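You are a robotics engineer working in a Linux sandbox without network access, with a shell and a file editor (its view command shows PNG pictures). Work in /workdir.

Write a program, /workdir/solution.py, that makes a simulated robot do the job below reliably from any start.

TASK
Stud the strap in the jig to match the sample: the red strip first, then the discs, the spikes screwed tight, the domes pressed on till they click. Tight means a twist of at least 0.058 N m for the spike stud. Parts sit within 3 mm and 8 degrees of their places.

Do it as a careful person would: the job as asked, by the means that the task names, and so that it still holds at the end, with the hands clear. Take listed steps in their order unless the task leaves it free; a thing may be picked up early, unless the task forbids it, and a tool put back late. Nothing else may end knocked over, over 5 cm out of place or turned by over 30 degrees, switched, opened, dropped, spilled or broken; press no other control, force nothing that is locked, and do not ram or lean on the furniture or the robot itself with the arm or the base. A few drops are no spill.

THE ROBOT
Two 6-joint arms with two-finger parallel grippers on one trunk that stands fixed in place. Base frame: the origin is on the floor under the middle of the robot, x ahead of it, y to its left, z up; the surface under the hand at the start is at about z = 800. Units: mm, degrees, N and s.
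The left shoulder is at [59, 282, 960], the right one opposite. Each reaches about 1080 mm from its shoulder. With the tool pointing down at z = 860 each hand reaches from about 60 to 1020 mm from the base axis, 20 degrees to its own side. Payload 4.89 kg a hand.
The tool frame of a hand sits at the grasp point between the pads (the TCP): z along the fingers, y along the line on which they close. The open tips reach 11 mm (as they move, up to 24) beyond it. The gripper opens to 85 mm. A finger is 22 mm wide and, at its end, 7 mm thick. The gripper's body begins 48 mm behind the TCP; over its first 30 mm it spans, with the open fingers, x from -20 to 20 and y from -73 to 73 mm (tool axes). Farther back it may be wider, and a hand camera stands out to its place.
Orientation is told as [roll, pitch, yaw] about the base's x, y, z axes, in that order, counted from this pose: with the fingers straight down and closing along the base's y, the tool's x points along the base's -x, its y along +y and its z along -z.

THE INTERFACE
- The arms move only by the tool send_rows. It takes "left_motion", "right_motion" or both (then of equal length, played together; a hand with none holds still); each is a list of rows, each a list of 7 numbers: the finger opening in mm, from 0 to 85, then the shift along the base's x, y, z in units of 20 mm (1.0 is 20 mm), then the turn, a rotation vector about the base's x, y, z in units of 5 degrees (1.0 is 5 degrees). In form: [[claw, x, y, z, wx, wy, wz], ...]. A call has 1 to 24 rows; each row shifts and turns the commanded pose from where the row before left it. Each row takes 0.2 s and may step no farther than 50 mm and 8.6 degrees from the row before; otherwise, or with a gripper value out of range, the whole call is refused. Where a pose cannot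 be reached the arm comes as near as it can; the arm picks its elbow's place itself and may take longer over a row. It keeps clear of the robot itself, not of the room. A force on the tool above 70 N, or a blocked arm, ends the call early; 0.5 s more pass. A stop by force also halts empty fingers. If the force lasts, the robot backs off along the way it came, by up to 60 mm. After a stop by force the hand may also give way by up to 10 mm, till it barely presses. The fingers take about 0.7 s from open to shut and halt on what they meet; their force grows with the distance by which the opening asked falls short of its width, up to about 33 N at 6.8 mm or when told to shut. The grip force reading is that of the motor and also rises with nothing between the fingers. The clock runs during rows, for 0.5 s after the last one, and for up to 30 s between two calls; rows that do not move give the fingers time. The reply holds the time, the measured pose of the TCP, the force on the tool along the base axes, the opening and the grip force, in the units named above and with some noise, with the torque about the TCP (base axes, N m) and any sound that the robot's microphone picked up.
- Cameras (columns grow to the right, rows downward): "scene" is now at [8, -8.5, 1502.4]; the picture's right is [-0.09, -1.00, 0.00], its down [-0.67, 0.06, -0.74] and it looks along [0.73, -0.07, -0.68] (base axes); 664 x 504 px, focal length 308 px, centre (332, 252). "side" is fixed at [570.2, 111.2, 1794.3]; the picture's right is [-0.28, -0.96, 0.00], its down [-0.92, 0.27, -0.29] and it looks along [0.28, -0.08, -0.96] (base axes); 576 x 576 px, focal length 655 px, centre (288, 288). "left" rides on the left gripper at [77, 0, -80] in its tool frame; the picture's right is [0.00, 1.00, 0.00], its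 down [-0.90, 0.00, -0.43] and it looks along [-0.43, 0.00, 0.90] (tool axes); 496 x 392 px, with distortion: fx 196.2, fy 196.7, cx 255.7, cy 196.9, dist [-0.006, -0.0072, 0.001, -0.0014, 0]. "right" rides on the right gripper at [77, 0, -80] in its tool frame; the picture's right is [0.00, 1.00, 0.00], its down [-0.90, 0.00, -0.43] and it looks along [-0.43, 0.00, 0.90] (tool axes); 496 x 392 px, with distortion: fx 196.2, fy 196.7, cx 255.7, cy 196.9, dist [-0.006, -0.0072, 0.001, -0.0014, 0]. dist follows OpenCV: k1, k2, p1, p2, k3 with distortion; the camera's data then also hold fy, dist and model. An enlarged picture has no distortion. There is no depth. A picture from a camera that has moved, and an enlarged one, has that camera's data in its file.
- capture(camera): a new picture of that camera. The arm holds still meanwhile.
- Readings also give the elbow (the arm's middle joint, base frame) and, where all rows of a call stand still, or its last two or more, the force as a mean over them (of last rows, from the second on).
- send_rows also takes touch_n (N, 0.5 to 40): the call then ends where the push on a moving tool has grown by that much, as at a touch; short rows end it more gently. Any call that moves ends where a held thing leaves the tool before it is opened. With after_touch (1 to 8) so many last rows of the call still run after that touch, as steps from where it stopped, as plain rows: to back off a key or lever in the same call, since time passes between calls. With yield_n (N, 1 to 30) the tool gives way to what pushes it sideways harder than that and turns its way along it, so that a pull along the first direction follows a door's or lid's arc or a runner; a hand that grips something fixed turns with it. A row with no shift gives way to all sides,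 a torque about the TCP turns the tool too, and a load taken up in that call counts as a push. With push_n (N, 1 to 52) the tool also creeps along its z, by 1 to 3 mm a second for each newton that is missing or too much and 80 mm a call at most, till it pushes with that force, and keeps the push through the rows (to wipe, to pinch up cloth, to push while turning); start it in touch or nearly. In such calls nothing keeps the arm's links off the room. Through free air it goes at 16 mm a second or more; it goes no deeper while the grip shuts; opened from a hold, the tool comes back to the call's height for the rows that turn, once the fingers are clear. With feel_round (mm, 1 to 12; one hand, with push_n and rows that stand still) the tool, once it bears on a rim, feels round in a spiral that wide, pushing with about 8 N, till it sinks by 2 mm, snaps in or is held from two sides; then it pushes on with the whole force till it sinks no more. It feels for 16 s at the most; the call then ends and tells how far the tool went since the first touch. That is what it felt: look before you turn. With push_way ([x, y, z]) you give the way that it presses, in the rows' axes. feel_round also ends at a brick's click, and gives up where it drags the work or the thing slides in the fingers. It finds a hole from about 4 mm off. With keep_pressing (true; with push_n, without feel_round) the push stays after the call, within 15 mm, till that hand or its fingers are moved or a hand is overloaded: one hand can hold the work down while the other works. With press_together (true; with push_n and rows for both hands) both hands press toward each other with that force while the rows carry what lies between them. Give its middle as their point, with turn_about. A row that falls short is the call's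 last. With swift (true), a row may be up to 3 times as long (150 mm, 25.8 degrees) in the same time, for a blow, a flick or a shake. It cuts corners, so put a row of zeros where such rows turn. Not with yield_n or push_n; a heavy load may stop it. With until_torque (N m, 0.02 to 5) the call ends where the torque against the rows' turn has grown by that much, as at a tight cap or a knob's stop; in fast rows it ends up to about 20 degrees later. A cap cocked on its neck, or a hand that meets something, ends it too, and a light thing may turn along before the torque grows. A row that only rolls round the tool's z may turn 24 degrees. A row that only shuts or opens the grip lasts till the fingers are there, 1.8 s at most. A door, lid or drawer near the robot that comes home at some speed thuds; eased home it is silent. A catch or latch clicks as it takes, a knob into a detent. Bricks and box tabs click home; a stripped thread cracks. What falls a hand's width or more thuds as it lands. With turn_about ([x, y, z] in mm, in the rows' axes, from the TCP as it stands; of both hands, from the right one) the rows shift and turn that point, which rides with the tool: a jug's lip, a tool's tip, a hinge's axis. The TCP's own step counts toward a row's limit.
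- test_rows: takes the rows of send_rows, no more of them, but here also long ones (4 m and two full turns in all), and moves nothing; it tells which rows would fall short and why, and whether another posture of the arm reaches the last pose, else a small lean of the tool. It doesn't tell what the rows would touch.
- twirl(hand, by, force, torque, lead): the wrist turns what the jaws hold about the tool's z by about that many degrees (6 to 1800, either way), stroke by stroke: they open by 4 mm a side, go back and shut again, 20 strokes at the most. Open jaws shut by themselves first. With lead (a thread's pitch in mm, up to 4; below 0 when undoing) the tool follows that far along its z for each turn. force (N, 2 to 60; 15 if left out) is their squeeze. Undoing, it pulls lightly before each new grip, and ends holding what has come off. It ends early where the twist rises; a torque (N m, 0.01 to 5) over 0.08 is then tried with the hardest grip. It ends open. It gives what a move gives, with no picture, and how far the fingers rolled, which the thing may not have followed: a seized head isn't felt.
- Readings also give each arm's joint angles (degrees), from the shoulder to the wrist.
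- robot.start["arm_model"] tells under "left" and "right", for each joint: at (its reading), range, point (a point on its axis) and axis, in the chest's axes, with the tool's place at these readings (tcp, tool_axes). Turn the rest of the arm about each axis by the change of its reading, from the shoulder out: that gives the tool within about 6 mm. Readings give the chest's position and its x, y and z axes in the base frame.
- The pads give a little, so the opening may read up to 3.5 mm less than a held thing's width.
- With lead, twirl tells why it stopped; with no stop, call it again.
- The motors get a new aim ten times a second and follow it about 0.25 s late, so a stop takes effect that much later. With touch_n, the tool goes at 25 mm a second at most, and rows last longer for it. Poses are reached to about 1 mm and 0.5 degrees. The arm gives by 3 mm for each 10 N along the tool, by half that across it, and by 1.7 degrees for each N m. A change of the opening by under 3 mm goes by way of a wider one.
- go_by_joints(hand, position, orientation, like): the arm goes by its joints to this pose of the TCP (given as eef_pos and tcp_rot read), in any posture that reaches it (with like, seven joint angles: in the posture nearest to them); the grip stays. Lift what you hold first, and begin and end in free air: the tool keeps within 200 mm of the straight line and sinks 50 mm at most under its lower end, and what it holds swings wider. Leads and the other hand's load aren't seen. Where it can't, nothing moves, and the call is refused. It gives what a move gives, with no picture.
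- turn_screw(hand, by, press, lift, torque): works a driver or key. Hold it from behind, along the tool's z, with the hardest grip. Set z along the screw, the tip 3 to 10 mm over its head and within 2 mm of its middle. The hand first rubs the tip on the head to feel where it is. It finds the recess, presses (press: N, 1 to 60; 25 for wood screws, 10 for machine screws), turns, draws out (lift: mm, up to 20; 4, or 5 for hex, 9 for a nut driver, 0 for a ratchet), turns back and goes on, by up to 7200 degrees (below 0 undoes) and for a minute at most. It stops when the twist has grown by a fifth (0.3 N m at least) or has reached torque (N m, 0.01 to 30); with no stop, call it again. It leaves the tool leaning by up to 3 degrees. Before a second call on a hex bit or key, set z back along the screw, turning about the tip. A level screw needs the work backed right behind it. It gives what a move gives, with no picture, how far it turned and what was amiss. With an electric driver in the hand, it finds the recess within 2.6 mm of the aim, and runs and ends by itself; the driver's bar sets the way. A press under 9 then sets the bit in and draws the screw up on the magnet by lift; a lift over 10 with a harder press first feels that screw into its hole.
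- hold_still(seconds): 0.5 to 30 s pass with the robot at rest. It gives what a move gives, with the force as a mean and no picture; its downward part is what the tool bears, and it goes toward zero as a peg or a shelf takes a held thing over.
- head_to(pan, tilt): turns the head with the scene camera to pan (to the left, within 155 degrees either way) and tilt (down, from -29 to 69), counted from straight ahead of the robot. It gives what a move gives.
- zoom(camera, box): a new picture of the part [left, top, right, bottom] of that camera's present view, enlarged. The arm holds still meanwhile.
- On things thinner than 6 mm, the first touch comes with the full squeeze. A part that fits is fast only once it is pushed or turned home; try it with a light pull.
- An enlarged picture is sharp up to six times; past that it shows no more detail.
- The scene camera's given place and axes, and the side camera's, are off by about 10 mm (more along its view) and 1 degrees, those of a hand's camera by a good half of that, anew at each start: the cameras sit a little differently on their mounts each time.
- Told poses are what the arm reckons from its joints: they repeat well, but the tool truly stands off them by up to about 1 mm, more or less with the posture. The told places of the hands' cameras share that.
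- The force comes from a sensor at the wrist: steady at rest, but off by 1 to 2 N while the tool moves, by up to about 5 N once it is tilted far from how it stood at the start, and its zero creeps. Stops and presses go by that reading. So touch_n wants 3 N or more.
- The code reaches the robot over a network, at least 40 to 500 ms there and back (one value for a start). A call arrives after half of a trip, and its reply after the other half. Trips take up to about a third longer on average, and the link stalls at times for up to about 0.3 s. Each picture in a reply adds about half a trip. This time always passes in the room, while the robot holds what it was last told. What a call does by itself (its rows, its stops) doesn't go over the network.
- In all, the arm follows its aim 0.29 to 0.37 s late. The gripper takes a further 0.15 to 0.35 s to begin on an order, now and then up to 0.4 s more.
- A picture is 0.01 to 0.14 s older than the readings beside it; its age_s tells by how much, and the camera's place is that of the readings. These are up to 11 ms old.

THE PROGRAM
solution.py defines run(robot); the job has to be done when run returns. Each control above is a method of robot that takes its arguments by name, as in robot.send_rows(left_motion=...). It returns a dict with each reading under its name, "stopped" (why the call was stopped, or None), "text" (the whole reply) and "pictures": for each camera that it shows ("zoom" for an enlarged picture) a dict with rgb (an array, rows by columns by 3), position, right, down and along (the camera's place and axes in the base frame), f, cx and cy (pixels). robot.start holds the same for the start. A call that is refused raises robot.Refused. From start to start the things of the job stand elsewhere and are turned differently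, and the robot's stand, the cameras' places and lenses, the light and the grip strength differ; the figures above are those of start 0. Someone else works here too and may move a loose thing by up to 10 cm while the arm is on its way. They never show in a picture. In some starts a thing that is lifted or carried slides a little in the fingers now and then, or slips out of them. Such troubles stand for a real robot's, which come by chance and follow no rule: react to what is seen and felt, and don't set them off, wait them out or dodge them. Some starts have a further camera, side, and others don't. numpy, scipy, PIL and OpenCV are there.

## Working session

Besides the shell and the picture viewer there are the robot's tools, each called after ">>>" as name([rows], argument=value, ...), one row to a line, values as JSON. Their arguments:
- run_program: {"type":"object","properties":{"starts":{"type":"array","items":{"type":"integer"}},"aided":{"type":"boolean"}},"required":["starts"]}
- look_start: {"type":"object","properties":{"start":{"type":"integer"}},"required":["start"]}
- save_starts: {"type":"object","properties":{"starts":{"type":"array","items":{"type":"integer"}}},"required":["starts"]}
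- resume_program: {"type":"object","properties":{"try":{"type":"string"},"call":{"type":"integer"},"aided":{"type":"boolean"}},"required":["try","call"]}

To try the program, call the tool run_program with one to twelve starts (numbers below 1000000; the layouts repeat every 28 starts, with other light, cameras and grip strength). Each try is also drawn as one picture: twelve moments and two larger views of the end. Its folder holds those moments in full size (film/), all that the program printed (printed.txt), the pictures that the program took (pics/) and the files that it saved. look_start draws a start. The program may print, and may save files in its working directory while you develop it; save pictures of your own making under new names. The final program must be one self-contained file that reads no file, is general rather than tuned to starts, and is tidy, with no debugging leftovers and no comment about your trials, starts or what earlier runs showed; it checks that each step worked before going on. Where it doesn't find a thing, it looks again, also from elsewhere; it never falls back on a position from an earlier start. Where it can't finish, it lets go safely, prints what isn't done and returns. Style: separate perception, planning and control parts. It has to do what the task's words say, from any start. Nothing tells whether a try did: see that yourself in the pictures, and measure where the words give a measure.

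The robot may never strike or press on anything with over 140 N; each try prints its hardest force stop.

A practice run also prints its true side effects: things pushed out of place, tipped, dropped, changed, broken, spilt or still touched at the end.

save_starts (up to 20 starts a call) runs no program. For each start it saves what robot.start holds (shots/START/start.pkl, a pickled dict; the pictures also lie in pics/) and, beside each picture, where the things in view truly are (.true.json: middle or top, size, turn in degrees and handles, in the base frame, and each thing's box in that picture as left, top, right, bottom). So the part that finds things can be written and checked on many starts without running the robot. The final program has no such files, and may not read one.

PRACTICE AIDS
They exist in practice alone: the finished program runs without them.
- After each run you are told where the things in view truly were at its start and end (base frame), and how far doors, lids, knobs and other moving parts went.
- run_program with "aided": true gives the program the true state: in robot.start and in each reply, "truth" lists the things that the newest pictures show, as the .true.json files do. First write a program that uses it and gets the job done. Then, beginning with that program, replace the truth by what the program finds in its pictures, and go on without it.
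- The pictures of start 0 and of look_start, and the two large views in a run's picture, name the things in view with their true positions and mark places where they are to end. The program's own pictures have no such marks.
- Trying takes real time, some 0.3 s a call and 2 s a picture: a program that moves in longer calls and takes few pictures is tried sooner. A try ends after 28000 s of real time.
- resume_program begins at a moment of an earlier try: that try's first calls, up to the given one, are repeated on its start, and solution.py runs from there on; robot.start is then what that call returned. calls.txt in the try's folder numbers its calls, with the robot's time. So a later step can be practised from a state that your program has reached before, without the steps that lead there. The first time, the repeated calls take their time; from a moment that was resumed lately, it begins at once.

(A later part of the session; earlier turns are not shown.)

```bash
cd /workdir; for s in 76 77 71 57 67 83 86 87 73 79 60 65; do echo "== $s notfast $(grep -c 'NOT FAST' runs/025_start$s/log.txt) tightenFalse $(grep -c 'tighten False' runs/025_start$s/log.txt) tightenTrue $(grep -c 'tighten True' runs/025_start$s/log.txt) crack $(grep -ci 'crack' runs/025_start$s/log.txt) thud $(grep -ci 'thud' runs/025_start$s/log.txt)"; grep -B1 'NOT FAST' runs/025_start$s/log.txt | grep 'down at' | cut -c1-150; done; for s in 77 73; do echo "==== $s"; grep -E '^\[' runs/025_start$s/log.txt | grep -B14 -A16 'would not go' | cut -c1-175; done
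```

```text
== 76 notfast 0 tightenFalse 0 tightenTrue 4 crack 0 thud 0
== 77 notfast 2 tightenFalse 0 tightenTrue 4 crack 0 thud 0
[1178|2056|c653]   down at -68.0 off [0.39 0.13 3.43] fall -1.1 lean 0.3 g14.1/31 F[1.3 1.3 2.2]
[1201|2121|c666]   down at -68.0 off [-0.03 -0.54 -0.67] fall -1.1 lean 0.3 g14.1/31 F[0.6 1.2 2.1]
== 71 notfast 0 tightenFalse 0 tightenTrue 4 crack 0 thud 0
== 57 notfast 1 tightenFalse 0 tightenTrue 4 crack 0 thud 0
[1131|2109|c727]   down at -0.0 off [-0.04 -0.35  5.43] fall -0.6 lean 20.5 g14.5/32 F[-0.7  1.   0.8]
== 67 notfast 0 tightenFalse 0 tightenTrue 4 crack 0 thud 0
== 83 notfast 1 tightenFalse 0 tightenTrue 4 crack 0 thud 0
[1080|2039|c649]   down at 68.0 off [0.09 1.21 6.18] fall -1.9 lean 0.2 g13.9/39 F[ 1.6 -0.8 -0.2]
== 86 notfast 0 tightenFalse 0 tightenTrue 4 crack 0 thud 0
== 87 notfast 0 tightenFalse 0 tightenTrue 4 crack 0 thud 0
== 73 notfast 2 tightenFalse 0 tightenTrue 4 crack 0 thud 0
[1216|2116|c776]   down at 68.0 off [ 0.25  0.23 -1.14] fall -1.2 lean 0.9 g14.0/28 F[ 1.4 -1.6  1.4]
[1235|2169|c788]   down at 68.0 off [ 0.71  0.41 -0.94] fall -1.2 lean 0.9 g14.0/28 F[ 1.  -1.6  0.3]
== 79 notfast 0 tightenFalse 0 tightenTrue 4 crack 0 thud 0
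== 60 notfast 0 tightenFalse 0 tightenTrue 4 crack 0 thud 0
== 65 notfast 0 tightenFalse 0 tightenTrue 4 crack 0 thud 0
==== 77
[1108|1960|c619]       ! stopped in row 11 (right hand): the torque grew by the amount asked; the commanded pose is 
[1119|1983|c624]       ! stopped in row 9 (right hand): the torque grew by the amount asked; the commanded pose is  
[1121|1989|c625]   tighten True strength 30.7 g12.3/19 F[0.5 0.2 0.7]
[1121|1989|c625] >>> a spike is tight: it stood up to 0.070 N m
[1130|1999|c632]   inspect spike 0.43 at [102.1   0.8  23.9] tilt 0 err [ 0.8 -0.3 -0.9] true tilt 0 off [ 0.77 -0.13 -0.14] tilt 0.2
[1146|2015|c639]    locate 0.33 [ 0.63  1.08 -0.3 ]
[1155|2026|c645]   close left guess dome 0.44 t2 [-382.  101.] -> dome 0.42 at [-382.1  101.6   -1.4] tilt 3 err [ 0.1  1.1 -1.2] true tilt 0
[1155|2026|c645] take left dome lean -0 head 90 x 0.0 hold 2.0
[1168|2038|c650]   taken g14.1/31 F[0.9 1.4 0.6] [-0.26 -0.   25.43]
[1178|2056|c653]   down at -68.0 off [0.39 0.13 3.43] fall -1.1 lean 0.3 g14.1/31 F[1.3 1.3 2.2]
[1183|2081|c655]   NOT FAST
[1191|2101|c662]    locate 0.34 [ 0.22  0.37 -0.6 ]
[1201|2121|c666]   down at -68.0 off [-0.03 -0.54 -0.67] fall -1.1 lean 0.3 g14.1/31 F[0.6 1.2 2.1]
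[1206|2144|c668]   NOT FAST
[1208|2150|c669] >>> setback: the dome would not go on its post
[1210|2154|c670] put down [-120.   60.] head 345 tilt 0 fall -1.1
[1230|2183|c683]    locate 0.32 [ 0.09  0.03 -0.24]
[1237|2190|c689]   close left guess dome 1.00 t0 [-120.   60.] -> dome 0.49 at [-121.    59.9    6.9] tilt 1 err [ 0.8  1.3 -0.8] true tilt 0
[1237|2191|c689] take left dome lean -0 head -15 x 0.0 hold 1.9
[1248|2199|c695]   taken g14.1/30 F[0.9 1.  0.9] [-0.04 -0.   25.25]
[1256|2212|c699]   down at -68.0 off [-0.64 -0.2   1.71] fall -0.9 lean 0.5 g14.1/30 F[1.5 0.6 1.8]
[1259|2220|c700]       !  snap
[1268|2231|c707]   inspect dome 0.49 at [-67.9  -0.2  13.9] tilt 1 err [ 0.8  1.2 -0.8] true tilt 0 off [-0.24 -0.03  0.11] tilt 0.8
[1276|2240|c713]    locate 0.34 [-0.03 -0.07 -0.66]
[1283|2248|c719]   close left guess dome 0.49 t2 [-228.   24.] -> dome 0.48 at [-228.5   24.3    7.1] tilt 2 err [ 0.2  0.8 -0.7] true tilt 0
[1283|2249|c719] take left dome lean -0 head -75 x -0.0 hold 1.9
[1295|2259|c724]   taken g14.3/30 F[0.9 0.6 0.4] [ 0.49  0.   25.22]
[1304|2273|c728]       !  snap
[1304|2273|c728]   down at -0.0 off [-0.87 -0.08  0.43] fall -0.9 lean 0.1 g14.3/31 F[-1.   1.4  0.1]
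[1313|2284|c735]   inspect dome 0.46 at [ 0.   0.1 13.2] tilt 1 err [ 1.   1.2 -1.5] true tilt 0 off [-0.08  0.03 -0.63] tilt 1.1
[1320|2292|c741]    locate 0.34 [-0.2   0.2  -0.21]
==== 73
[1152|2029|c736]   inspect dome 0.46 at [ 0.2  0.  14. ] tilt 2 err [-0.4  0.2 -0. ] true tilt 0 off [-0.19  0.12  0.18] tilt 1.5
[1158|2038|c742]   close right guess dome 0.44 t91 [-245. -152.] -> dome 0.45 at [-244.7 -152.1   -1.6] tilt 91 err [-0.5  0.3  0.4] true tilt 90
[1158|2038|c742] take right dome lean 17 head -2 x -6.0 hold 2.7
[1170|2047|c748]   taken g14.0/28 F[ 0.3 -1.9  0.6] [-6.36  0.   22.8 ]
[1170|2047|c748] put down [-255.  -90.] head 105 tilt 14 fall 3.0
[1192|2083|c762]    locate 0.30 [-0.19  0.02 -0.13]
[1198|2091|c768]   close right guess dome 1.00 t0 [-255.  -90.] -> dome 0.49 at [-253.3  -89.6    7. ] tilt 1 err [-0.2 -0.3 -0.1] true tilt 0
[1198|2091|c768] take right dome lean -0 head 15 x 0.1 hold 1.9
[1208|2101|c773]   taken g14.0/28 F[ 0.1 -1.5 -0.5] [-0.55  0.   25.62]
[1216|2116|c776]   down at 68.0 off [ 0.25  0.23 -1.14] fall -1.2 lean 0.9 g14.0/28 F[ 1.4 -1.6  1.4]
[1220|2138|c778]   NOT FAST
[1228|2155|c785]    locate 0.34 [-0.26 -0.08 -0.17]
[1235|2169|c788]   down at 68.0 off [ 0.71  0.41 -0.94] fall -1.2 lean 0.9 g14.0/28 F[ 1.  -1.6  0.3]
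[1240|2189|c790]   NOT FAST
[1241|2194|c791] >>> setback: the dome would not go on its post
[1243|2197|c792] put down [45. 60.] head 30 tilt 0 fall -1.2
[1266|2225|c805]    locate 0.31 [ 1.35  0.8  -0.22]
[1272|2231|c811]   close left guess dome 1.00 t0 [44. 61.] -> dome 0.48 at [44.  60.6  7. ] tilt 1 err [ 0.9  0.8 -0. ] true tilt 0
[1272|2232|c811] take left dome lean -0 head 45 x 0.0 hold 1.9
[1283|2242|c816]   taken g14.4/28 F[ 0.3  0.3 -0.1] [-0.1   0.   24.87]
[1291|2252|c819]   down at 68.0 off [ 0.76 -0.27  1.48] fall -0.6 lean 0.1 g14.4/28 F[-0.3 -0.1  1.4]
[1293|2258|c820]       !  snap
[1301|2267|c827]   inspect dome 0.48 at [68.3 -0.5 14.1] tilt 1 err [1.  1.1 0.1] true tilt 0 off [0.42 0.28 0.28] tilt 0.8
[1301|2267|c827] >>> the strap is studded like the sample
[1305|2271|c828] >>> end 225 pictures inject 0
```

```bash
cd /workdir && grep -E '^\[' runs/025_start79/log.txt | grep -B10 -A14 'no spike was found' | cut -c1-175; echo; grep -E '^\[' runs/025_start79/log.txt | grep -E 'search|close.*(spike|dome)' | head -30 | cut -c1-175
```

```text
[ 840|1490|c520]    locate 0.32 [-0.62 -0.16  0.35]
[ 847|1498|c526]   close right guess spike 1.00 t0 [-270.  -91.] -> spike 0.35 at [-264.8  -88.5   13.2] tilt 2 err [-1.  -0.2 -0.3] true tilt 0
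[ 847|1498|c526] take right spike lean -0 head -60 x 0.0 hold 2.1
[ 861|1508|c532]   taken g12.3/31 F[ 0.1  0.5 -0.5] [-0.28  0.   25.07]
[ 874|1530|c537]   down at -34.0 off [0.16 0.09 4.17] fall -0.7 lean 0.0 g12.3/32 F[ 1.3  0.8 -0.8]
[ 884|1572|c543]   tug True g12.3/14 F[ 1.1  0.4 -1. ]
[ 966|1775|c576]       ! stopped in row 3 (right hand): the torque grew by the amount asked; the commanded pose is  
[ 968|1783|c577]   tighten True strength 31.5 g12.3/19 F[ 1.4  0.7 -0.2]
[ 968|1783|c577] >>> a spike is tight: it stood up to 0.070 N m
[ 977|1792|c584]   inspect spike 0.39 at [-34.5   0.2  24.2] tilt 1 err [-0.5 -0.8 -0.3] true tilt 0 off [-0.3  -0.48  0.18] tilt 0.5
[ 977|1792|c584] >>> setback: no spike was found that a hand can get at
[ 977|1792|c584] search ['spike', 'dome'] [-250.  -30.    0.] 50
[1018|1843|c614]   close right guess spike 0.30 t101 [-134.  -32.] -> None
[1063|1896|c644]   close right guess spike 0.64 t0 [-158.  108.] -> spike 0.38 at [-157.7  107.9   13. ] tilt 0 err [-0.4  0.  -0.4] true tilt 0
[1076|1908|c651]    locate 0.39 [-0.53 -0.54  0.03]
[1083|1915|c657]   close left guess spike 0.38 t0 [-157.  107.] -> spike 0.37 at [-157.3  107.8   13. ] tilt 0 err [-0.7 -0.1 -0.4] true tilt 0
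[1083|1916|c657] take left spike lean -0 head -30 x 0.0 hold 2.0
[1094|1924|c662]   taken g12.3/32 F[ 0.3 -0.2  0.4] [-0.53 -0.   26.29]
[1104|1938|c666]   down at 34.0 off [0.26 0.38 4.15] fall -1.9 lean 0.0 g12.3/32 F[ 0.3 -0.1  2.6]
[1115|1972|c672]   tug True g12.3/14 F[ 0.7 -0.8  0.6]
[1207|2164|c710]       ! stopped in row 16 (left hand): the torque grew by the amount asked; the commanded pose is  
[1209|2170|c711]   tighten True strength 31.6 g12.3/20 F[ 0.3 -0.1  1.2]
[1209|2170|c711] >>> a spike is tight: it stood up to 0.070 N m
[1218|2181|c718]   inspect spike 0.41 at [33.3 -0.3 23.6] tilt 1 err [-0.5 -0.6 -0.9] true tilt 0 off [ 0.17 -0.72 -0.44] tilt 0.8
[1234|2197|c725]    locate 0.41 [ 0.15 -0.45 -0.1 ]

[  44|  59|c30] search ['disc'] [230.   3.   8.] 1
[ 113| 138|c79] search ['spike', 'dome'] [-250.  -30.    0.] 9
[ 129| 161|c91]   close right guess dome 0.41 t1 [-288.  -26.] -> dome 0.44 at [-287.6  -26.3    7. ] tilt 1 err [-0.8 -0.4 -0.4] true tilt 0
[ 135| 170|c97]   close right guess dome 0.36 t1 [-198.   32.] -> dome 0.48 at [-197.6   31.7    7. ] tilt 1 err [-0.7 -0.4 -0.5] true tilt 0
[ 162| 219|c115]   close right guess spike 0.30 t4 [-167.  -27.] -> spike 0.38 at [-167.6  -27.1   13.3] tilt 1 err [-0.8 -0.4 -0.1] true tilt 0
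[ 168| 227|c121]   close right guess spike 0.25 t107 [-87. -79.] -> spike 0.20 at [-85.8 -79.3  13.4] tilt 104
[ 174| 237|c127]   close right guess dome 0.25 t86 [-146.  -18.] -> None
[ 191| 263|c139]   close right guess spike 0.25 t108 [-265. -142.] -> spike 0.34 at [-264.9 -142.3   -3.7] tilt 107 err [-0.7 -0.7 -0.2] true tilt 107
[ 207| 294|c151]   close right guess spike 0.60 t0 [-258.  100.] -> spike 0.41 at [-257.5   99.6   13.1] tilt 1 err [-0.7 -0.2 -0.4] true tilt 0
[ 223| 316|c163]   close right guess spike 0.28 t100 [-425. -187.] -> None
[ 250| 364|c181]   close right guess dome 0.37 t11 [-331.   47.] -> dome 0.43 at [-331.2   46.7   -0.8] tilt 9 err [-0.8  0.1 -0.2] true tilt 9
[ 487| 687|c346]   close right guess spike 0.41 t1 [-258.  100.] -> spike 0.40 at [-257.9  100.1   13.2] tilt 0 err [-0.7 -0.5 -0.2] true tilt 0
[ 633|1032|c417]   close left guess spike 0.38 t1 [-167.  -27.] -> spike 0.37 at [-167.5  -26.4   13. ] tilt 0 err [-0.4 -0.7 -0.4] true tilt 0
[ 773|1395|c483]   close right guess spike 0.34 t107 [-264. -142.] -> spike 0.33 at [-264.4 -142.2   -3.8] tilt 108 err [-0.7 -0.8 -0.2] true tilt 107
[ 802|1433|c501]   close right guess spike 1.00 t88 [-270.  -90.] -> spike 0.42 at [-270.5  -89.8    6.2] tilt 91 err [-1.  -0.8 -0.3] true tilt 92
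[ 847|1498|c526]   close right guess spike 1.00 t0 [-270.  -91.] -> spike 0.35 at [-264.8  -88.5   13.2] tilt 2 err [-1.  -0.2 -0.3] true tilt 0
[ 977|1792|c584] search ['spike', 'dome'] [-250.  -30.    0.] 50
[1018|1843|c614]   close right guess spike 0.30 t101 [-134.  -32.] -> None
[1063|1896|c644]   close right guess spike 0.64 t0 [-158.  108.] -> spike 0.38 at [-157.7  107.9   13. ] tilt 0 err [-0.4  0.  -0.4] true tilt 0
[1083|1915|c657]   close left guess spike 0.38 t0 [-157.  107.] -> spike 0.37 at [-157.3  107.8   13. ] tilt 0 err [-0.7 -0.1 -0.4] true tilt 0
[1241|2204|c731]   close right guess dome 0.44 t1 [-286.  -27.] -> dome 0.43 at [-287.3  -26.     7. ] tilt 1 err [-0.9 -0.7 -0.5] true tilt 0
[1280|2252|c757]   close right guess dome 0.48 t1 [-196.   31.] -> dome 0.45 at [-197.6   32.3    7.1] tilt 2 err [-0.9 -0.7 -0.4] true tilt 0
[1324|2300|c785]   close right guess dome 0.43 t9 [-330.   46.] -> dome 0.42 at [-329.8   45.8   -0.8] tilt 9 err [-0.8 -0.  -0.3] true tilt 9
```

```bash
cd /workdir && ls && cat build.sh && wc -l src/* && diff -r src src_v5 && echo same
```

```text
__pycache__
all_truth.txt
an1.py
ba0.py
build.sh
chk.py
data
dev.py
e1.py
e2.py
e3.py
e4.py
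e5.py
e6.py
ed.py
hooks.py
kin0.py
lib0.py
lib1.py
lib2.py
mont.py
pics
prep.py
runs
shots
solution.py
src
src_old
src_v2
src_v3
src_v4
src_v5
start0
t1.py
t10.py
t11.py
t12.py
t13.py
t14.py
t15.py
t16.py
t17.py
t18.py
t19.py
t2.py
t20.py
t21.py
t22.py
t23.py
t24.py
t25.py
t26.py
t27.py
t28.py
t29.py
t3.py
t30.py
t31.py
t32.py
t33.py
t34.py
t35.py
t36.py
t37.py
t38.py
t39.py
t4.py
t40.py
t41.py
t5.py
t6.py
t7.py
t8.py
t9.py
v
x_cal.py
x_flip.py
x_plain.py
x_short.py
x_strip.py
#!/bin/bash
# build.sh [extra.py ...] : development build; build.sh final : the plain program
cd /workdir
if [ "$1" = final ]; then cat src/*.py > solution.py; else cat src/*.py hooks.py "$@" > solution.py; fi
python3 -c "import ast;ast.parse(open('solution.py').read())" && python3 -c "import solution"
  105 src/a_head.py
  177 src/b_shapes.py
  422 src/c_percep.py
  500 src/d_plan.py
  186 src/e_control.py
  553 src/f_job.py
 1943 total
same
```

```bash
cd /workdir && cat src/f_job.py
```

```text
# ---------------------------------------------------------------- the job

CLEAR_SIGHT = 0.2       # the least agreement of a part that is seen from close by
CLEAR_STRIP = 0.38      # and of the strip, whose long edges fit many things
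LIKELY_SIGHT = 0.24     # of a part that is worth a closer look at once
FAINT_SIGHT = 0.17      # and of one that is worth it when nothing better turns up
TILE = 114.0
PARK_HEIGHT = 280.0
MOST_TRIES = 14         # to fill one seat
MOST_SEARCHES = 4       # in a row that find nothing
MOST_TIME = 9000.0


class Scout:
    """Moves the hands' cameras about, and keeps what is known of the workplace."""

    def __init__(self, robot):
        self.link = Link(robot)
        self.hands = [Hand(self.link, side) for side in ("left", "right")]
        self.arms = [hand.arm for hand in self.hands]
        self.hand = None    # the one over the board; the other is parked
        self.board = None
        self.sample, self.posts, self.seats, self.loose = [], [], [], []

    # -- what stands where

    def standing(self):
        return self.sample + self.posts + [seat for seat in self.seats if seat.filled] + self.loose

    def open_seats(self, shape, colour=None):
        return [seat for seat in self.seats if seat.shape is shape and not seat.filled and colour in (None, seat.colour)]

    def missing(self, shapes):
        wanted = Counter((seat.shape, seat.colour) for seat in self.seats if seat.shape in shapes and not seat.filled)
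        return bool(wanted - Counter((part.shape, part.colour) for part in self.loose))

    def usable(self, shape):
        return [part for part in self.loose if part.shape is shape and self.open_seats(shape, part.colour)]

    def on_jig(self, part):
        return bool((np.abs(self.board.to_local(part.hull)[:, :2]) < (125, 22)).all(1).any())

    def on_sample(self, places):
        return (np.abs(self.board.to_local(places) - SAMPLE)[..., :2] < (135, 24)).all(-1)

    def ground(self):
        """The heights of whatever a loose part may lie on."""
        return Terrain(self.board, [seat for seat in self.seats if seat.filled and seat.shape not in STUDS]).height

    # -- getting about

    def park(self, hand):
        outside = np.sign(hand.arm.base[1])
        place = flat(hand.arm.base) + 470 * direction(25 * outside) + UP * (TABLE_HEIGHT + PARK_HEIGHT)
        climb = max(place[2] - 100 - hand.pose.origin[2], 0.0)
        hand.move(hand.pose.shifted(UP * climb), Pose(place, tool_axes(25 * outside)))

    def use(self, arm):
        hand = self.hands[self.arms.index(arm)]
        if self.hand not in (None, hand):
            self.park(self.hand)
        self.hand = hand
        return hand

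    def use_handiest(self, point):
        """Work on with the hand that gets over a point most easily, if any does."""
        def ease(arm):
            reach = min(arm.slack(Pose(point + UP * 60, TOOL_DOWN)), 0.0)
            return reach - abs(point[1] - arm.base[1]) / 4 + 60 * (arm is self.hand.arm)

        arms = [arm for arm in self.arms if viewing_pose(arm, point, 50.0) and viewing_pose(arm, point, 135.0)]
        return self.use(max(arms, key=ease)) if arms else None

    def _bulk(self):
        """The opening and the load with which the hand needs room."""
        grip = self.hand.grip
        return (grip.width, grip.surface) if grip else (max(self.hand.claw, self.hand.opening), None)

    def travel(self, goal):
        terrain = Terrain(self.board, self.standing(), margin=8)
        self.hand.move(*route(self.hand.arm, terrain, self.hand.pose, goal, *self._bulk()))

    def open_wide(self):
        """Open the empty fingers, once they are above everything near."""
        hand = self.hand
        if hand.grip is None and hand.claw < WIDE_OPEN:
            lack = 4.0 - Terrain(self.board, self.standing(), margin=30).clearance(hand.pose, hand.claw)
            if lack > 0:
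                hand.move(hand.pose.shifted(UP * lack))
            hand.claw = WIDE_OPEN

    def views(self, targets, width, height, rolls=(-50.0, 0.0, 50.0)):
        """Pictures of some points from several sides, as the hand rolls above them."""
        hand, centre = self.hand, np.mean(targets, axis=0)
        tool = viewing_pose(hand.arm, centre, height)
        if tool is None:
            raise Setback("a place is too far away to look at")
        self.open_wide()
        rolls = sorted(rolls, reverse=hand.arm.roll(hand.pose) > 0)
        terrain = Terrain(self.board, self.standing(), margin=8)
        lift = max(7.0 - terrain.clearance(hand.arm.with_roll(tool, roll), *self._bulk())
                   for roll in np.linspace(rolls[0], rolls[-1], 7))
        self.travel(hand.arm.with_roll(tool, rolls[0]).shifted(UP * max(lift, 0.0)))
        pictures = []
        for roll in rolls:
            if pictures and hand.roll_to(roll, rest=1):
                raise Setback("the hand was stopped while it looked")
            pictures += [hand.look(target, width) for target in targets]
        return pictures

    # -- getting to know the workplace

    def prepare(self):
        for hand in self.hands:
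            self.park(hand)
        self.find_board()
        for hand in sorted(self.hands, key=lambda hand: gap(hand.arm.base, self.board.to_world(DISC_RESTS[0]))):
            self.use(hand.arm)
            persist(self.calibrate)
            if not self.seats:
                persist(self.read_sample)
                self.search((DISC,), self.board.to_world(DISC_AREA), 1)
        self.search(STUDS, self.board.to_world(STUD_AREA), 9)

    def find_board(self):
        for pan, tilt in ((0, 43), (25, 43), (-25, 43), (0, 55)):
            centre = np.array([700.0, 0.0, TABLE_HEIGHT + BOARD_THICKNESS])
            pose, score = match_plan(BOARD_PLAN, self.link.look_around(pan, tilt), centre, 400, 8, np.arange(0, 360, 6))
            if score > 0.45:
                self.board = pose
                return
        raise Setback("the board is nowhere to be seen")

    def overview(self, attempt):
        """One picture of the whole jig, another one for each attempt."""
        return self.views([self.board.origin], 900, 170 + 25 * attempt, rolls=(15.0 * attempt * (-1) ** attempt,))[0]

    def calibrate(self, attempt):
        """Find out how the hand's camera sits on its mount, by the look of the posts and the feel of the strap."""
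        hand, yaws = self.hand, bearing(self.board.axes[:, 0]) + np.arange(-6, 7)
        strap = match_plan(JIG_PLAN, self.overview(attempt), self.board.origin + UP * STRAP_TOP, 60, 3, yaws)[0]
        if not self.seats:
            self.move_board(strap.shifted(-UP * STRAP_TOP))
        pictures, spread = [], 50.0 - 10 * attempt
        for along in (-51, 51):
            first, second, third = self.views([strap.to_world([along, 0, 6])], 150, 70, (-spread, 0.0, spread))
            pictures += [second, first, third]
        sightings, strap = track_posts(pictures, strap)
        spots = strap.to_world(np.outer([-1.5, 1.5], X_AXIS) * PITCH)
        felt = self.touch(min(spots, key=lambda spot: gap(spot, hand.arm.base)), strap.axes[:, 1])
        hand.mount_error, strap, _ = fit_mount(sightings, Pose(flat(strap.origin) + UP * felt, strap.axes))
        if self.seats:
            hand.height_error = felt - STRAP_TOP - self.board.origin[2]
        else:
            self.move_board(centre_on_posts(pictures, strap).shifted(-UP * STRAP_TOP))

    def touch(self, spot, across):
        """Touch a spot between two posts with the shut fingers, their broad side across the row; gives its height."""
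        hand = self.hand
        heading = bearing(across * np.copysign(1.0, across @ (spot - hand.arm.base)))
        tool = hand.arm.stretched(Pose(spot + UP * (fingertip(0.0) + 5), tool_axes(heading)))
        if tool is None:
            raise Setback("the strap is out of reach")
        hand.claw = 0.0
        self.travel(tool.shifted(UP * 30))
        touched = hand.lower_to(tool, beyond=20.0)
        felt = lowest_corner(hand.pose, 0.0)
        hand.rise(25.0)
        if not touched or abs(felt - spot[2]) > 8.0:
            raise Setback("the strap was not felt where it was expected")
        return felt

    def read_sample(self, attempt):
        """See what belongs on each post."""
        targets = self.board.to_world(SAMPLE + np.outer([-80, 0, 80], X_AXIS) + UP * 15)
        pictures = self.views(targets, 125, 85, (-35.0 - 12 * attempt, 35.0 - 12 * attempt))
        strip = find_near(STRIP, self.board @ Pose(SAMPLE + UP * STRAP_TOP), pictures, 9, (3, 3, 2, 0.5, 0.5, 1), (-1, 0, 1))
        rows = [read_post(strip.pose @ Pose(X_AXIS * offset + UP * STRIP.height), pictures) for offset in POST_OFFSETS]
        if strip.score < 0.1 or any(row[-1].score < 0.15 for row in rows):
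            raise Setback("the sample could not be made out")
        strap = self.board @ Pose(UP * STRAP_TOP)
        self.sample, self.seats = sum(rows, []), [Seat(STRIP, strap, stub=POST_LENGTH[SPIKE])]
        for offset, row in zip(POST_OFFSETS, rows):
            length, level = POST_LENGTH[row[-1].shape], STRIP.height
            self.posts.append(Part(posts([length]), strap @ Pose(X_AXIS * offset)))
            for part in row:
                self.seats.append(Seat(part.shape, strap @ Pose(X_AXIS * offset + UP * level), colour=part.colour, stub=length - level))
                level += part.shape.height

    def move_board(self, pose):
        """Take the board, and all that is fixed to it, to be at another pose."""
        change, self.board = pose @ self.board.inverse(), pose
        for part in self.sample + self.posts + self.seats:
            part.pose = change @ part.pose

    def locate(self, seat):
        """Move the seats to where this one's posts are now seen; tells whether they could be made out."""
        if seat.shape is STRIP:
            row = posts([post.shape.height for post in self.posts], POST_OFFSETS)
            pictures = self.views(seat.pose.to_world([[-68, 0, 6], [68, 0, 6]]), 120, 70, (-45.0, 0.0, 45.0))
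            seen = find_near(row, seat.pose, pictures, 7, (2, 2, 3, 0.05, 0.3, 1), (-1.4, -0.7, 0, 0.7, 1.4))
            board = Pose(flat(seen.pose.origin) + UP * self.board.origin[2], upright(bearing(seen.pose.axes[:, 0])))
        else:
            pictures = self.views([seat.pose.origin + UP * seat.stub / 2], 55, seat.stub / 2 + (65 if self.hand.grip else 50))
            seen = find_near(posts([seat.stub]), seat.pose, pictures, 5, (1.5, 1.5, 1.5, 0.01, 0.01, 0.01))
            board = self.board.shifted(flat(seen.pose.origin - seat.pose.origin))
        if seen.score > CLEAR_SIGHT:
            self.move_board(board)
        return seen.score > CLEAR_SIGHT

    # -- finding loose parts

    def search(self, shapes, around, most, attempt=0):
        """Look for what is missing, in ever wider circles, and at last at whatever faintly seemed to be it."""
        places = self.board.to_local(around) * [1, 1, 0] + grid(5 * TILE, TILE) + (attempt % 2) * TILE / 2 * (X_AXIS + Y_AXIS)
        places = self.board.to_world(places[(np.abs(places[:, :2] - (-60, 0)) < (470, 290)).all(1)])
        rolls, doubts = np.array([-50.0, 0.0, 50.0]) + 25 * (0, 1, -1)[attempt % 3], []
        for tile in sorted(places, key=lambda place: gap(place, around))[:most]:
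            if self.missing(shapes) and self.use_handiest(tile):
                pictures = self.views([tile + UP * 5], 175, 130, rolls)
                square = tile, TILE / 2 + 3, self.ground()
                sightings = search_parts(shapes, pictures, *square, 10)
                if SPIKE in shapes:
                    sightings = apart(sightings + search_tips(pictures, *square), 10)
                doubts += [seen for seen in sightings if FAINT_SIGHT < seen.score <= LIKELY_SIGHT]
                self.follow_up([seen for seen in sightings if seen.score > LIKELY_SIGHT], shapes)
        self.follow_up(doubts, shapes)

    def follow_up(self, sightings, shapes):
        for seen in sorted(filter(self.is_new, sightings), key=lambda seen: -seen.score)[:25]:
            if self.missing(shapes) and self.is_new(seen) and self.use_handiest(seen.middle):
                self.note(seen)

    def search_strip(self, attempt):
        self.use_handiest(self.board.origin)
        seen = spot_strip(self.overview(attempt % 4), self.board.origin + UP * REST_HEIGHT, 330, self.on_sample)
        if self.use_handiest(seen.middle):
            self.note(seen)

    def is_new(self, seen):
        alike = STUDS if seen.shape in STUDS else (seen.shape,)
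        return all(gap(seen.middle, known.middle) > 11 for known in self.standing() if known.shape in alike)

    def note(self, guess):
        """Look closely at where a part seems to be; gives the loose part that is there, if any, and keeps it in mind."""
        self.loose.append(guess)
        try:
            seen = self.see_strip(guess) if guess.shape is STRIP else self.see_small_part(guess)
        finally:
            self.loose.remove(guess)
        if seen is None or not self.is_new(seen) or self.on_sample(seen.middle) and seen.shape is STRIP:
            return None
        for seat in self.open_seats(seen.shape, seen.colour):
            if seen.shape not in STUDS and sits_on(seen, seat):
                seat.filled = True
                return None
        self.loose.append(seen)
        return seen

    def see_strip(self, guess, rolls=(-45.0, 0.0, 45.0)):
        pictures = self.views(guess.pose.to_world([[-62, 0, 3], [62, 0, 3]]), 150, 80, rolls)
        seen = fit_strip(guess.pose, pictures)
        if seen.score > CLEAR_STRIP and ends_show(seen, pictures):
            return seen
        seen = see_at_seat(self.seats[0], pictures)
        return seen if seen and sits_on(seen, self.seats[0]) else None

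    def see_small_part(self, guess):
        pictures, ground = self.views([guess.middle], 60, 55), self.ground()
        sightings = search_parts(STUDS if guess.shape in STUDS else (DISC,), pictures, guess.middle, 12, ground, 2)
        for seen in sightings:
            seen.colour = disc_colour(seen.pose, pictures) if seen.shape is DISC else ""
        sightings = [seen for seen in sightings if seen.score > CLEAR_SIGHT and seen.colour != "red"]
        if not sightings:
            return None
        seen = min(sightings, key=lambda seen: gap(seen.middle, guess.middle) - 30 * seen.score)
        if seen.shape is DISC and not seen.propped and not seen.lying:
            seen.pose = Pose(seen.middle - UP * DISC.height / 2)
        afloat = seen.shape.lowest(seen.pose) - ground(seen.middle)
        if abs(afloat) < 3.0 and not seen.propped:
            seen.pose = seen.pose.shifted(UP * (np.clip(afloat, 0.0, 1.0) - afloat))
        return seen


def see_at_seat(seat, pictures):
    """The part that shows on or just over a seat, or None."""
    seen = find_near(seat.shape, seat.pose, pictures, 4, (2, 2, 3, 4, 4, 2), heights=(0, 2, 4))
    return seen if seen.score > CLEAR_SIGHT and (seat.shape is not STRIP or ends_show(seen, pictures)) else None


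def sits_on(part, seat):
    offset = part.pose.origin - seat.pose.origin
    if part.shape is STRIP:
        _, sideways, upward = np.abs(part.pose.axes[:, 0] @ seat.pose.axes) * 120
        if sideways > 3.0 or upward > 1.5 or offset[2] > 1.0:
            return False
    return np.hypot(*offset[:2]) < 3.0 and abs(offset[2]) < 1.8 and part.pose.tilt < 7.0


def persist(step, attempts=3):
    """Do a step, and again in another way if it does not work out."""
    for attempt in range(attempts):
        try:
            return step(attempt)
        except Setback as setback:
            print(f"setback: {setback}")
            if attempt == attempts - 1:
                raise


class Job(Scout):
    """Mounts the parts in their order."""

    def __init__(self, robot):
        super().__init__(robot)
        self.losses = {}        # for each shape, where one last went missing
        self.just_lost = False
        self.searches = 0
        self.faults = []

    def mount_all(self, shape):
        while self.open_seats(shape):
            self.mount_one(shape)

    def mount_one(self, shape):
        count, self.searches = len(self.open_seats(shape)), 0
        for tries in range(MOST_TRIES):
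            if self.searches > MOST_SEARCHES or self.link.readings["t"] > MOST_TIME:
                break
            try:
                self.find(shape)
                if len(self.open_seats(shape)) == count:
                    self.advance(shape, whim=max(tries - 2, 0) / 2)
            except Setback as setback:
                print(f"setback: {setback}")
                self.recover()
            if len(self.open_seats(shape)) < count:
                return
        raise Setback(f"a {shape.name} could not be mounted")

    def lose(self, shape, place):
        self.losses[shape], self.just_lost = place, True

    def find(self, shape):
        """Look for a part that has just gone missing, and search widely if there is none to go on with."""
        shapes, home = (STUDS, STUD_AREA) if shape in STUDS else ((shape,), DISC_AREA)
        around = self.losses.get(shape, self.board.to_world(home))
        if self.just_lost and shape is not STRIP:
            self.just_lost = False
            self.search(shapes, around, 9)
        if self.open_seats(shape) and not self.usable(shape):
            self.searches += 1
            if shape is STRIP:
                self.search_strip(self.searches - 1)
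            else:
                self.search(shapes, around, 50, self.searches)

    def advance(self, shape, whim):
        """Bring one part to its seat, or a step nearer to it."""
        part, move = self.choose(shape, whim)
        hand = self.use(move.arm)
        if move.seat:
            self.locate(move.seat)
        self.loose.remove(part)
        self.searches, place, part = 0, part.middle, self.note(part)
        if part not in self.usable(shape):
            self.lose(shape, place)
            raise Setback(f"a {shape.name} is no longer where it was")
        planner, seats = self.planner(part, whim), self.open_seats(shape, part.colour)
        move = planner.direct_move([hand.arm], [move.seat]) if move.seat in seats else None
        if move is None and not planner.direct_move(self.arms, seats):
            move = planner.preparing_move([hand.arm], seats)
        if isinstance(move, Push):
            self.push(part, move)
        elif move is not None:
            self.take(part, move.pick)
            if move.seat:
                self.fit(move)
            else:
                self.put_down(move)

    def planner(self, part, whim=0.0):
        return Planner(self.arms, self.board, part, self.standing(), whim)

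    def choose(self, shape, whim):
        """The part that is best moved next, and its move. What lies on the jig goes first."""
        parts = self.usable(shape)
        for group in (list(filter(self.on_jig, parts)), parts):
            planners = [self.planner(part, whim) for part in group]
            for plan in (Planner.direct_move, Planner.preparing_move):
                options = [(planner.part, plan(planner, self.arms, self.open_seats(shape, planner.part.colour))) for planner in planners]
                options = [(part, move) for part, move in options if move]
                if options:
                    return min(options, key=lambda option: option[1].cost + 0.7 * (option[1].arm is not self.hand.arm))
        self.loose = [part for part in self.loose if part not in parts]
        raise Setback(f"no {shape.name} was found that a hand can get at")

    def push(self, part, push):
        hand = self.hand
        hand.claw = 0.0
        self.travel(push.tool.shifted(UP * 30))
        if hand.lower_to(push.tool):
            hand.rise(1.5)
        hand.feel(PUSH_LENGTH, step=2.0, way=push.way)
        part.pose = part.pose.shifted(push.way * max((hand.pose.origin - push.tool.origin) @ push.way - 7.0, 0.0))
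        hand.feel(-4.0, step=2.0, way=push.way)
        hand.rise(30.0)

    def take(self, part, pick):
        hand = self.hand
        hand.claw = pick.grip.width + APPROACH_ROOM
        self.travel(pick.tool.shifted(UP * (part.hull[:, 2].max() + 7 - lowest_corner(pick.tool, hand.claw))))
        if hand.lower_to(pick.tool) and hand.pose.origin[2] > pick.tool.origin[2] + 2.0:
            raise Setback(f"the fingers met something above the {part.shape.name}")
        hand.settle(Pose(flat(pick.tool.origin) + UP * hand.pose.origin[2], pick.tool.axes))
        hand.grip = Grip.closing_on(part, hand.pose)
        hand.set_claw(0.0)
        if not hand.holding or hand.feel(8.0, step=2.0, force=6.0) or not hand.holding:
            hand.let_go()
            raise Setback(f"the {part.shape.name} did not come up with the fingers")
        self.loose.remove(part)

    def check_load(self):
        if not self.hand.holding:
            raise Setback(f"the {self.hand.grip.shape.name} slipped out")

    def put_down(self, move):
        hand, grip = self.hand, self.hand.grip
        tool = grip.tool_on(move.spot, move.heading, move.tilt)
        self.travel(tool.shifted(UP * 12))
        self.check_load()
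        hand.lower_to(tool, beyond=6.0)
        tilt = move.tilt if abs(move.tilt) > 60 else 0.0
        self.loose.append(Part(grip.shape, grip.shape.resting(move.spot, upright(move.heading, -tilt)), colour=grip.colour))
        hand.let_go()

    def fit(self, move):
        """Put the held part over its post and make it fast."""
        hand, seat = self.hand, move.seat
        for attempt in range(2):
            if attempt and seat.shape is not STRIP:
                self.locate(seat)
            tool = self.tool_at(seat, move.heading)
            self.travel(tool.shifted(UP * (seat.stub + 4.0)))
            self.check_load()
            hand.settle(tool.shifted(UP * (seat.stub + 3.0)))
            self.link.clicked = False
            hand.feel(tool.origin[2] - 2.0 - hand.pose.origin[2])
            self.check_load()
            if self.make_fast(seat, tool):
                break
            hand.rise(seat.stub + 4.0 - (hand.pose.origin[2] - tool.origin[2]))
        else:
            raise Setback(f"the {seat.shape.name} would not go on its post")
        hand.let_go()
        seat.filled = True
        self.inspect(seat)

    def tool_at(self, seat, heading):
        """The tool pose at which the held part is home on its seat."""
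        hand, foot = self.hand, seat.pose.origin
        if seat.shape is SPIKE:
            axes = hand.arm.with_roll(screwing_pose(hand.arm, foot), -STROKE).axes
            return Pose(foot - axes @ hand.grip.pose.origin, axes)
        if seat.shape is STRIP:
            heading = bearing(seat.pose.axes[:, 0] * np.sign(direction(heading) @ seat.pose.axes[:, 0]))
        return hand.grip.tool_for(foot, heading)

    def make_fast(self, seat, tool):
        """Tells whether the part has gone over its post and, if it is a stud, is now fast on it."""
        hand = self.hand
        proud = hand.pose.origin[2] - tool.origin[2]
        if seat.shape is SPIKE:
            return self.screw(seat, tool)
        if seat.shape is DOME:
            return self.link.clicked or proud < seat.stub - 1.8 and hand.press_till_click()
        return proud < min(max(hand.grip.fall(), 0.0) + 3.0, seat.stub - 3.0)

    def screw(self, seat, tool):
        """Tells whether the thread has taken; if so, the spike is run down and tightened."""
        hand, strength = self.hand, self.hand.squeeze
        hand.rise(-0.7)
        hand.stroke()
        if not hand.tug():
            hand.set_claw(0.0)
            return False
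        axis = Pose(seat.pose.origin - tool.z * hand.grip.pose.origin[2], tool.axes)
        travel, advance = seat.stub - THREAD_ENTRY, THREAD_PITCH * STROKE / 180
        for stroke in range(1, int(travel / advance) + 9):
            hand.go_back(axis.shifted(UP * max(travel - advance * stroke, 0.5)))
            if advance * stroke < travel:
                hand.stroke()
            elif hand.tighten(strength):
                print(f"a spike is tight: it stood up to {PROOF_TWIST:.3f} N m")
                return True
        self.faults.append("tightening a spike")
        return True

    def inspect(self, seat):
        """Make sure by sight that a part sits on its seat."""
        shape = seat.shape
        for rolls in ((-40.0, 40.0), (-70.0, 0.0, 70.0)):
            if shape is STRIP:
                pictures = self.views(seat.pose.to_world([[-62, 0, 3], [62, 0, 3]]), 150, 80, rolls)
            else:
                pictures = self.views([seat.middle], 60, 55, rolls)
            seen = see_at_seat(seat, pictures)
            if seen and sits_on(seen, seat):
                return
            if seen and shape is STRIP and len(rolls) == 2:
                for along in (-1.5, 1.5):
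                    self.touch(seat.pose.to_world([along * PITCH, 0, STRIP.height]), seat.pose.axes[:, 1])
        if shape in STUDS:
            self.faults.append(f"a {shape.name} that is fast but not seen to sit well")
            return
        seat.filled = False
        self.lose(shape, seat.middle)
        raise Setback(f"the {shape.name} does not sit on its seat")

    def recover(self):
        """Free the hand after a setback."""
        hand = self.hand
        for _ in range(2):
            try:
                if hand.holding and not hand.feel(10.0, step=2.5, force=6.0):
                    part = Part(hand.grip.shape, hand.held)
                    move = self.planner(part).laying_aside(Pick(hand.arm, hand.pose, hand.grip, 0.0))
                    if move:
                        return self.put_down(move)
            except Setback as setback:
                print(f"setback: {setback}")
        if hand.grip:
            self.lose(hand.grip.shape, hand.held.origin)
        if hand.claw < WIDE_OPEN:
            hand.let_go()


def run(robot):
    job = Job(robot)
    try:
        job.prepare()
        for shape in (STRIP, DISC, SPIKE, DOME):
            job.mount_all(shape)
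    except Setback as setback:
        print(f"gave up: {setback}")
    undone = [seat.shape.name for seat in job.seats if not seat.filled] if job.seats else ["the whole job"]
    undone += job.faults
    print("not done: " + ", ".join(undone) if undone else "the strap is studded like the sample")
    try:
        if job.hand:
            job.park(job.hand)
    except Setback as setback:
        print(f"setback: {setback}")
```

```bash
cd /workdir && cat src/a_head.py src/e_control.py
```

```text
"""Stud the strap in the jig to match the sample.

Perception finds the parts by fitting their outlines to pictures of the hand
cameras, planning picks arm poses within reach, and control moves the hands.
The job at the end of the file ties the three together and checks each step.
Units are mm, degrees and N, in the robot's base frame unless said otherwise.
"""
import itertools
from collections import Counter
from dataclasses import dataclass, field
from functools import cached_property, lru_cache

import cv2
import numpy as np
from scipy.optimize import least_squares
from scipy.spatial.transform import Rotation

X_AXIS, Y_AXIS, UP = np.eye(3)


class Setback(Exception):
    """A step did not work out; the message says how."""


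# ---------------------------------------------------------------- geometry

def unit(vector):
    return np.asarray(vector, float) / np.linalg.norm(vector)


def flat(vector):
    """The horizontal part of a vector."""
    return np.array([vector[0], vector[1], 0.0])


def gap(a, b):
    """Horizontal distance between two points."""
    return float(np.hypot(a[0] - b[0], a[1] - b[1]))


def turn(axis, degrees):
    return Rotation.from_rotvec(unit(axis) * degrees, degrees=True).as_matrix()


def turn_by(rotation_vector):
    return Rotation.from_rotvec(rotation_vector, degrees=True).as_matrix()


def turn_between(start, end):
    """Rotation vector that takes one orientation to another."""
    return Rotation.from_matrix(end @ start.T).as_rotvec(degrees=True)


def bearing(vector):
    return float(np.degrees(np.arctan2(vector[1], vector[0])))


def direction(heading, tilt=90.0):
    """Unit vector that is tilted from the vertical toward a heading."""
    h, t = np.radians([heading, tilt])
    return np.array([np.sin(t) * np.cos(h), np.sin(t) * np.sin(h), np.cos(t)])


def angle_between(a, b):
    return float(np.degrees(np.arccos(np.clip(unit(a) @ unit(b), -1, 1))))


def upright(heading=0.0, tilt=0.0):
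    """Axes whose z is direction(heading, tilt)."""
    return turn(UP, heading) @ turn(Y_AXIS, tilt)


@dataclass(frozen=True, eq=False)
class Pose:
    """An origin and three axes (the columns)."""
    origin: np.ndarray
    axes: np.ndarray = field(default_factory=lambda: np.eye(3))

    @property
    def z(self):
        return self.axes[:, 2]

    @property
    def tilt(self):
        return angle_between(self.z, UP)

    def to_world(self, points):
        return np.asarray(points, float) @ self.axes.T + self.origin

    def to_local(self, points):
        return (np.asarray(points, float) - self.origin) @ self.axes

    def inverse(self):
        return Pose(-self.origin @ self.axes, self.axes.T)

    def shifted(self, offset):
        return Pose(self.origin + offset, self.axes)

    def turned(self, rotation, pivot):
        return Pose(pivot + rotation @ (self.origin - pivot), rotation @ self.axes)

    def __matmul__(self, other):
        return Pose(self.to_world(other.origin), self.axes @ other.axes)


# ---------------------------------------------------------------- control

MAX_ROWS = 24
ROLL_STEP = 23.0
STROKE = 165.0          # the hand screws from minus this to plus this
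FULL_SQUEEZE_AT = 7.0   # the fingers squeeze hardest when asked to close this much beyond a part
FIRM_SQUEEZE = 28.0     # N; it tightens a spike well, and slips before the thread can come to harm
PROOF_TWIST = 1.2 * TIGHT_TWIST


class Link:
    """The robot, and its latest readings."""

    def __init__(self, robot):
        self.robot = robot
        self.readings = robot.start
        self.clicked = False

    def call(self, control, **arguments):
        try:
            return getattr(self.robot, control)(**arguments)
        except self.robot.Refused as refusal:
            raise Setback(f"{control} was refused: {refusal}") from refusal

    def send(self, side, rows, **options):
        """Play rows on one arm; tells whether they were stopped early."""
        for first in range(0, len(rows), MAX_ROWS):
            motion = [[float(value) for value in row] for row in rows[first:first + MAX_ROWS]]
            self.readings = self.call("send_rows", **{side + "_motion": motion}, **options)
            self.clicked |= any(sound in str(self.readings.get("heard")) for sound in ("click", "snap"))
            if self.readings["stopped"]:
                return True
        return False

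    def look_around(self, pan, tilt):
        self.readings = self.call("head_to", pan=pan, tilt=tilt)
        return Picture(self.call("capture", camera="scene")["pictures"]["scene"])


class Hand:
    """One arm with its gripper and camera."""

    def __init__(self, link, side):
        self.link, self.side = link, side
        self.arm = Arm(link.robot.start, side)
        self.claw = min(self.opening, WIDE_OPEN)
        self.grip = None
        self.height_error = 0.0
        self.view = link.robot.start["pictures"][side]
        self.mount = self.pose.inverse() @ Picture(self.view).camera
        self.mount_error = Pose(np.zeros(3))

    def _read(self, name):
        return np.array(self.link.readings[f"{self.side}_{name}"], float)

    @property
    def pose(self):
        axes = Rotation.from_euler("xyz", self._read("tcp_rot"), degrees=True).as_matrix() @ TOOL_DOWN
        return Pose(self._read("eef_pos") - UP * self.height_error, axes)

    @property
    def opening(self):
        return float(self._read("grip_width"))

    @property
    def squeeze(self):
        return float(self._read("grip_force"))

    @property
    def holding(self):
        return self.grip is not None and -3.0 < self.opening - self.grip.width < 2.0

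    @property
    def held(self):
        """The pose of the part in the hand."""
        return self.pose @ self.grip.pose

    def _row(self, shift=(0, 0, 0), rotation=(0, 0, 0)):
        return [self.claw, *np.divide(shift, 20.0), *np.divide(rotation, 5.0)]

    def _send(self, rows, **options):
        return self.link.send(self.side, rows, **options)

    def move(self, *corners):
        """Go through free air, pausing at each corner."""
        rows, here = [], self.pose
        for corner in corners:
            for pose in waypoints(self.arm, here, corner):
                rows.append(self._row(pose.origin - here.origin, turn_between(here.axes, pose.axes)))
                here = pose
            rows.append(self._row())
        if self._send(rows):
            raise Setback(f"the {self.side} hand was stopped on its way")
        if np.linalg.norm(self.pose.origin - here.origin) > 8.0:
            raise Setback(f"the {self.side} hand did not arrive")

    def settle(self, goal):
        """Take out what is left of a move's error, in the arm's smallest steps."""
        for _ in range(4):
            shift, rotation = goal.origin - self.pose.origin, turn_between(self.pose.axes, goal.axes)
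            if np.abs(shift[:2]).max() <= 0.6 and abs(shift[2]) <= 0.8 and np.abs(rotation).max() <= 0.4:
                return
            self._send([self._row(np.clip(np.rint(shift), -9, 9), np.clip(np.rint(rotation * 2) / 2, -3, 3)), self._row()])

    def rise(self, distance):
        count = int(np.ceil(abs(distance) / 5.0))
        self._send([self._row(UP * distance / count)] * count)

    def feel(self, distance, step=1.2, force=3.5, way=UP):
        """Go one way, or back for a distance below zero, until something is felt; tells whether it was."""
        count = int(np.ceil(abs(distance) / step))
        return self._send([self._row(way * distance / count)] * count + [self._row()], touch_n=force)

    def lower_to(self, goal, beyond=0.0):
        """Go down to a pose, the last of the way slowly; tells whether something was felt."""
        near = goal.shifted(UP * 4.0)
        shift, rotation = near.origin - self.pose.origin, turn_between(self.pose.axes, near.axes)
        count = int(np.ceil(np.linalg.norm(shift) / 4.0))
        if shift[2] < -2.0 and self._send([self._row(shift / count, rotation / count)] * count + [self._row()], touch_n=4.0):
            return True
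        self.settle(near)
        return self.feel(goal.origin[2] - beyond - self.pose.origin[2])

    def press_till_click(self):
        """Push down, ever harder; tells whether a click has been heard."""
        for force in (9.0, 16.0):
            if not self.link.clicked:
                self.feel(-6.0, step=0.8, force=force)
        return self.link.clicked

    def tug(self):
        """Pull lightly at what is held; tells whether it is fast."""
        level = self.pose.origin[2]
        self.rise(1.0)
        fast = self.feel(5.0, step=0.8, force=3.0)
        if fast:
            self._send([self._row(UP * (level - self.pose.origin[2]))])
        return fast

    def set_claw(self, opening):
        self.claw = opening
        self._send([self._row()])

    def let_go(self):
        """Open a little and draw the fingers off upward."""
        self.set_claw(min(max(self.opening, self.grip.width if self.grip else 0.0) + RELEASE_ROOM, WIDE_OPEN))
        self.grip = None
        self.rise(10.0)

    def roll(self, degrees, step=ROLL_STEP, rest=0, **options):
        """Turn about the fingers' own axis; tells whether that was stopped early."""
        count = max(int(np.ceil(abs(degrees) / step)), 1)
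        return self._send([self._row(rotation=self.pose.z * degrees / count)] * count + [self._row()] * rest, **options)

    def roll_to(self, angle, **options):
        return self.roll(angle - self.arm.roll(self.pose), **options)

    def stroke(self):
        """One turn of the wrist with a light grip, which slips once the spike is snug."""
        self.set_claw(SPIKE.width - 4.5)
        self.roll_to(STROKE, until_torque=1.5 * PROOF_TWIST)

    def go_back(self, tool):
        """Let the spike go and take the wrist back for the next stroke."""
        self.set_claw(SPIKE.width + RELEASE_ROOM)
        self.roll_to(-STROKE)
        self.settle(self.arm.with_roll(tool, self.arm.roll(self.pose)))

    def tighten(self, strength):
        """Turn with a firm grip, first slowly and then on until it slips; tells whether the proof twist was felt."""
        self.set_claw(max(SPIKE.width - FULL_SQUEEZE_AT * FIRM_SQUEEZE / strength, 0.0))
        self._send([self._row()] * 2)
        proven = self.roll(48.0, step=2.0, until_torque=PROOF_TWIST)
        self.roll_to(0.0)
        return proven

    def look(self, point, width):
        """An enlarged picture of about that width around a point."""
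        x, y, depth = (self.pose @ self.mount @ self.mount_error).to_local(point)
        size, focal = np.array(self.view["rgb"].shape[1::-1]), self.view["f"]
        half = (size / 2 - 1) * np.clip(focal * width / max(depth, 1.0) / size[0], 1 / 6, 1.0)
        centre = np.array([self.view["cx"], self.view["cy"]]) + np.array([x, y]) * focal / max(depth, 1.0)
        centre = np.clip(centre, half, size - half)
        reply = self.link.call("zoom", camera=self.side, box=[float(edge) for edge in (*(centre - half), *(centre + half))])
        return Picture(reply["pictures"]["zoom"], self.mount_error, self.height_error)
```

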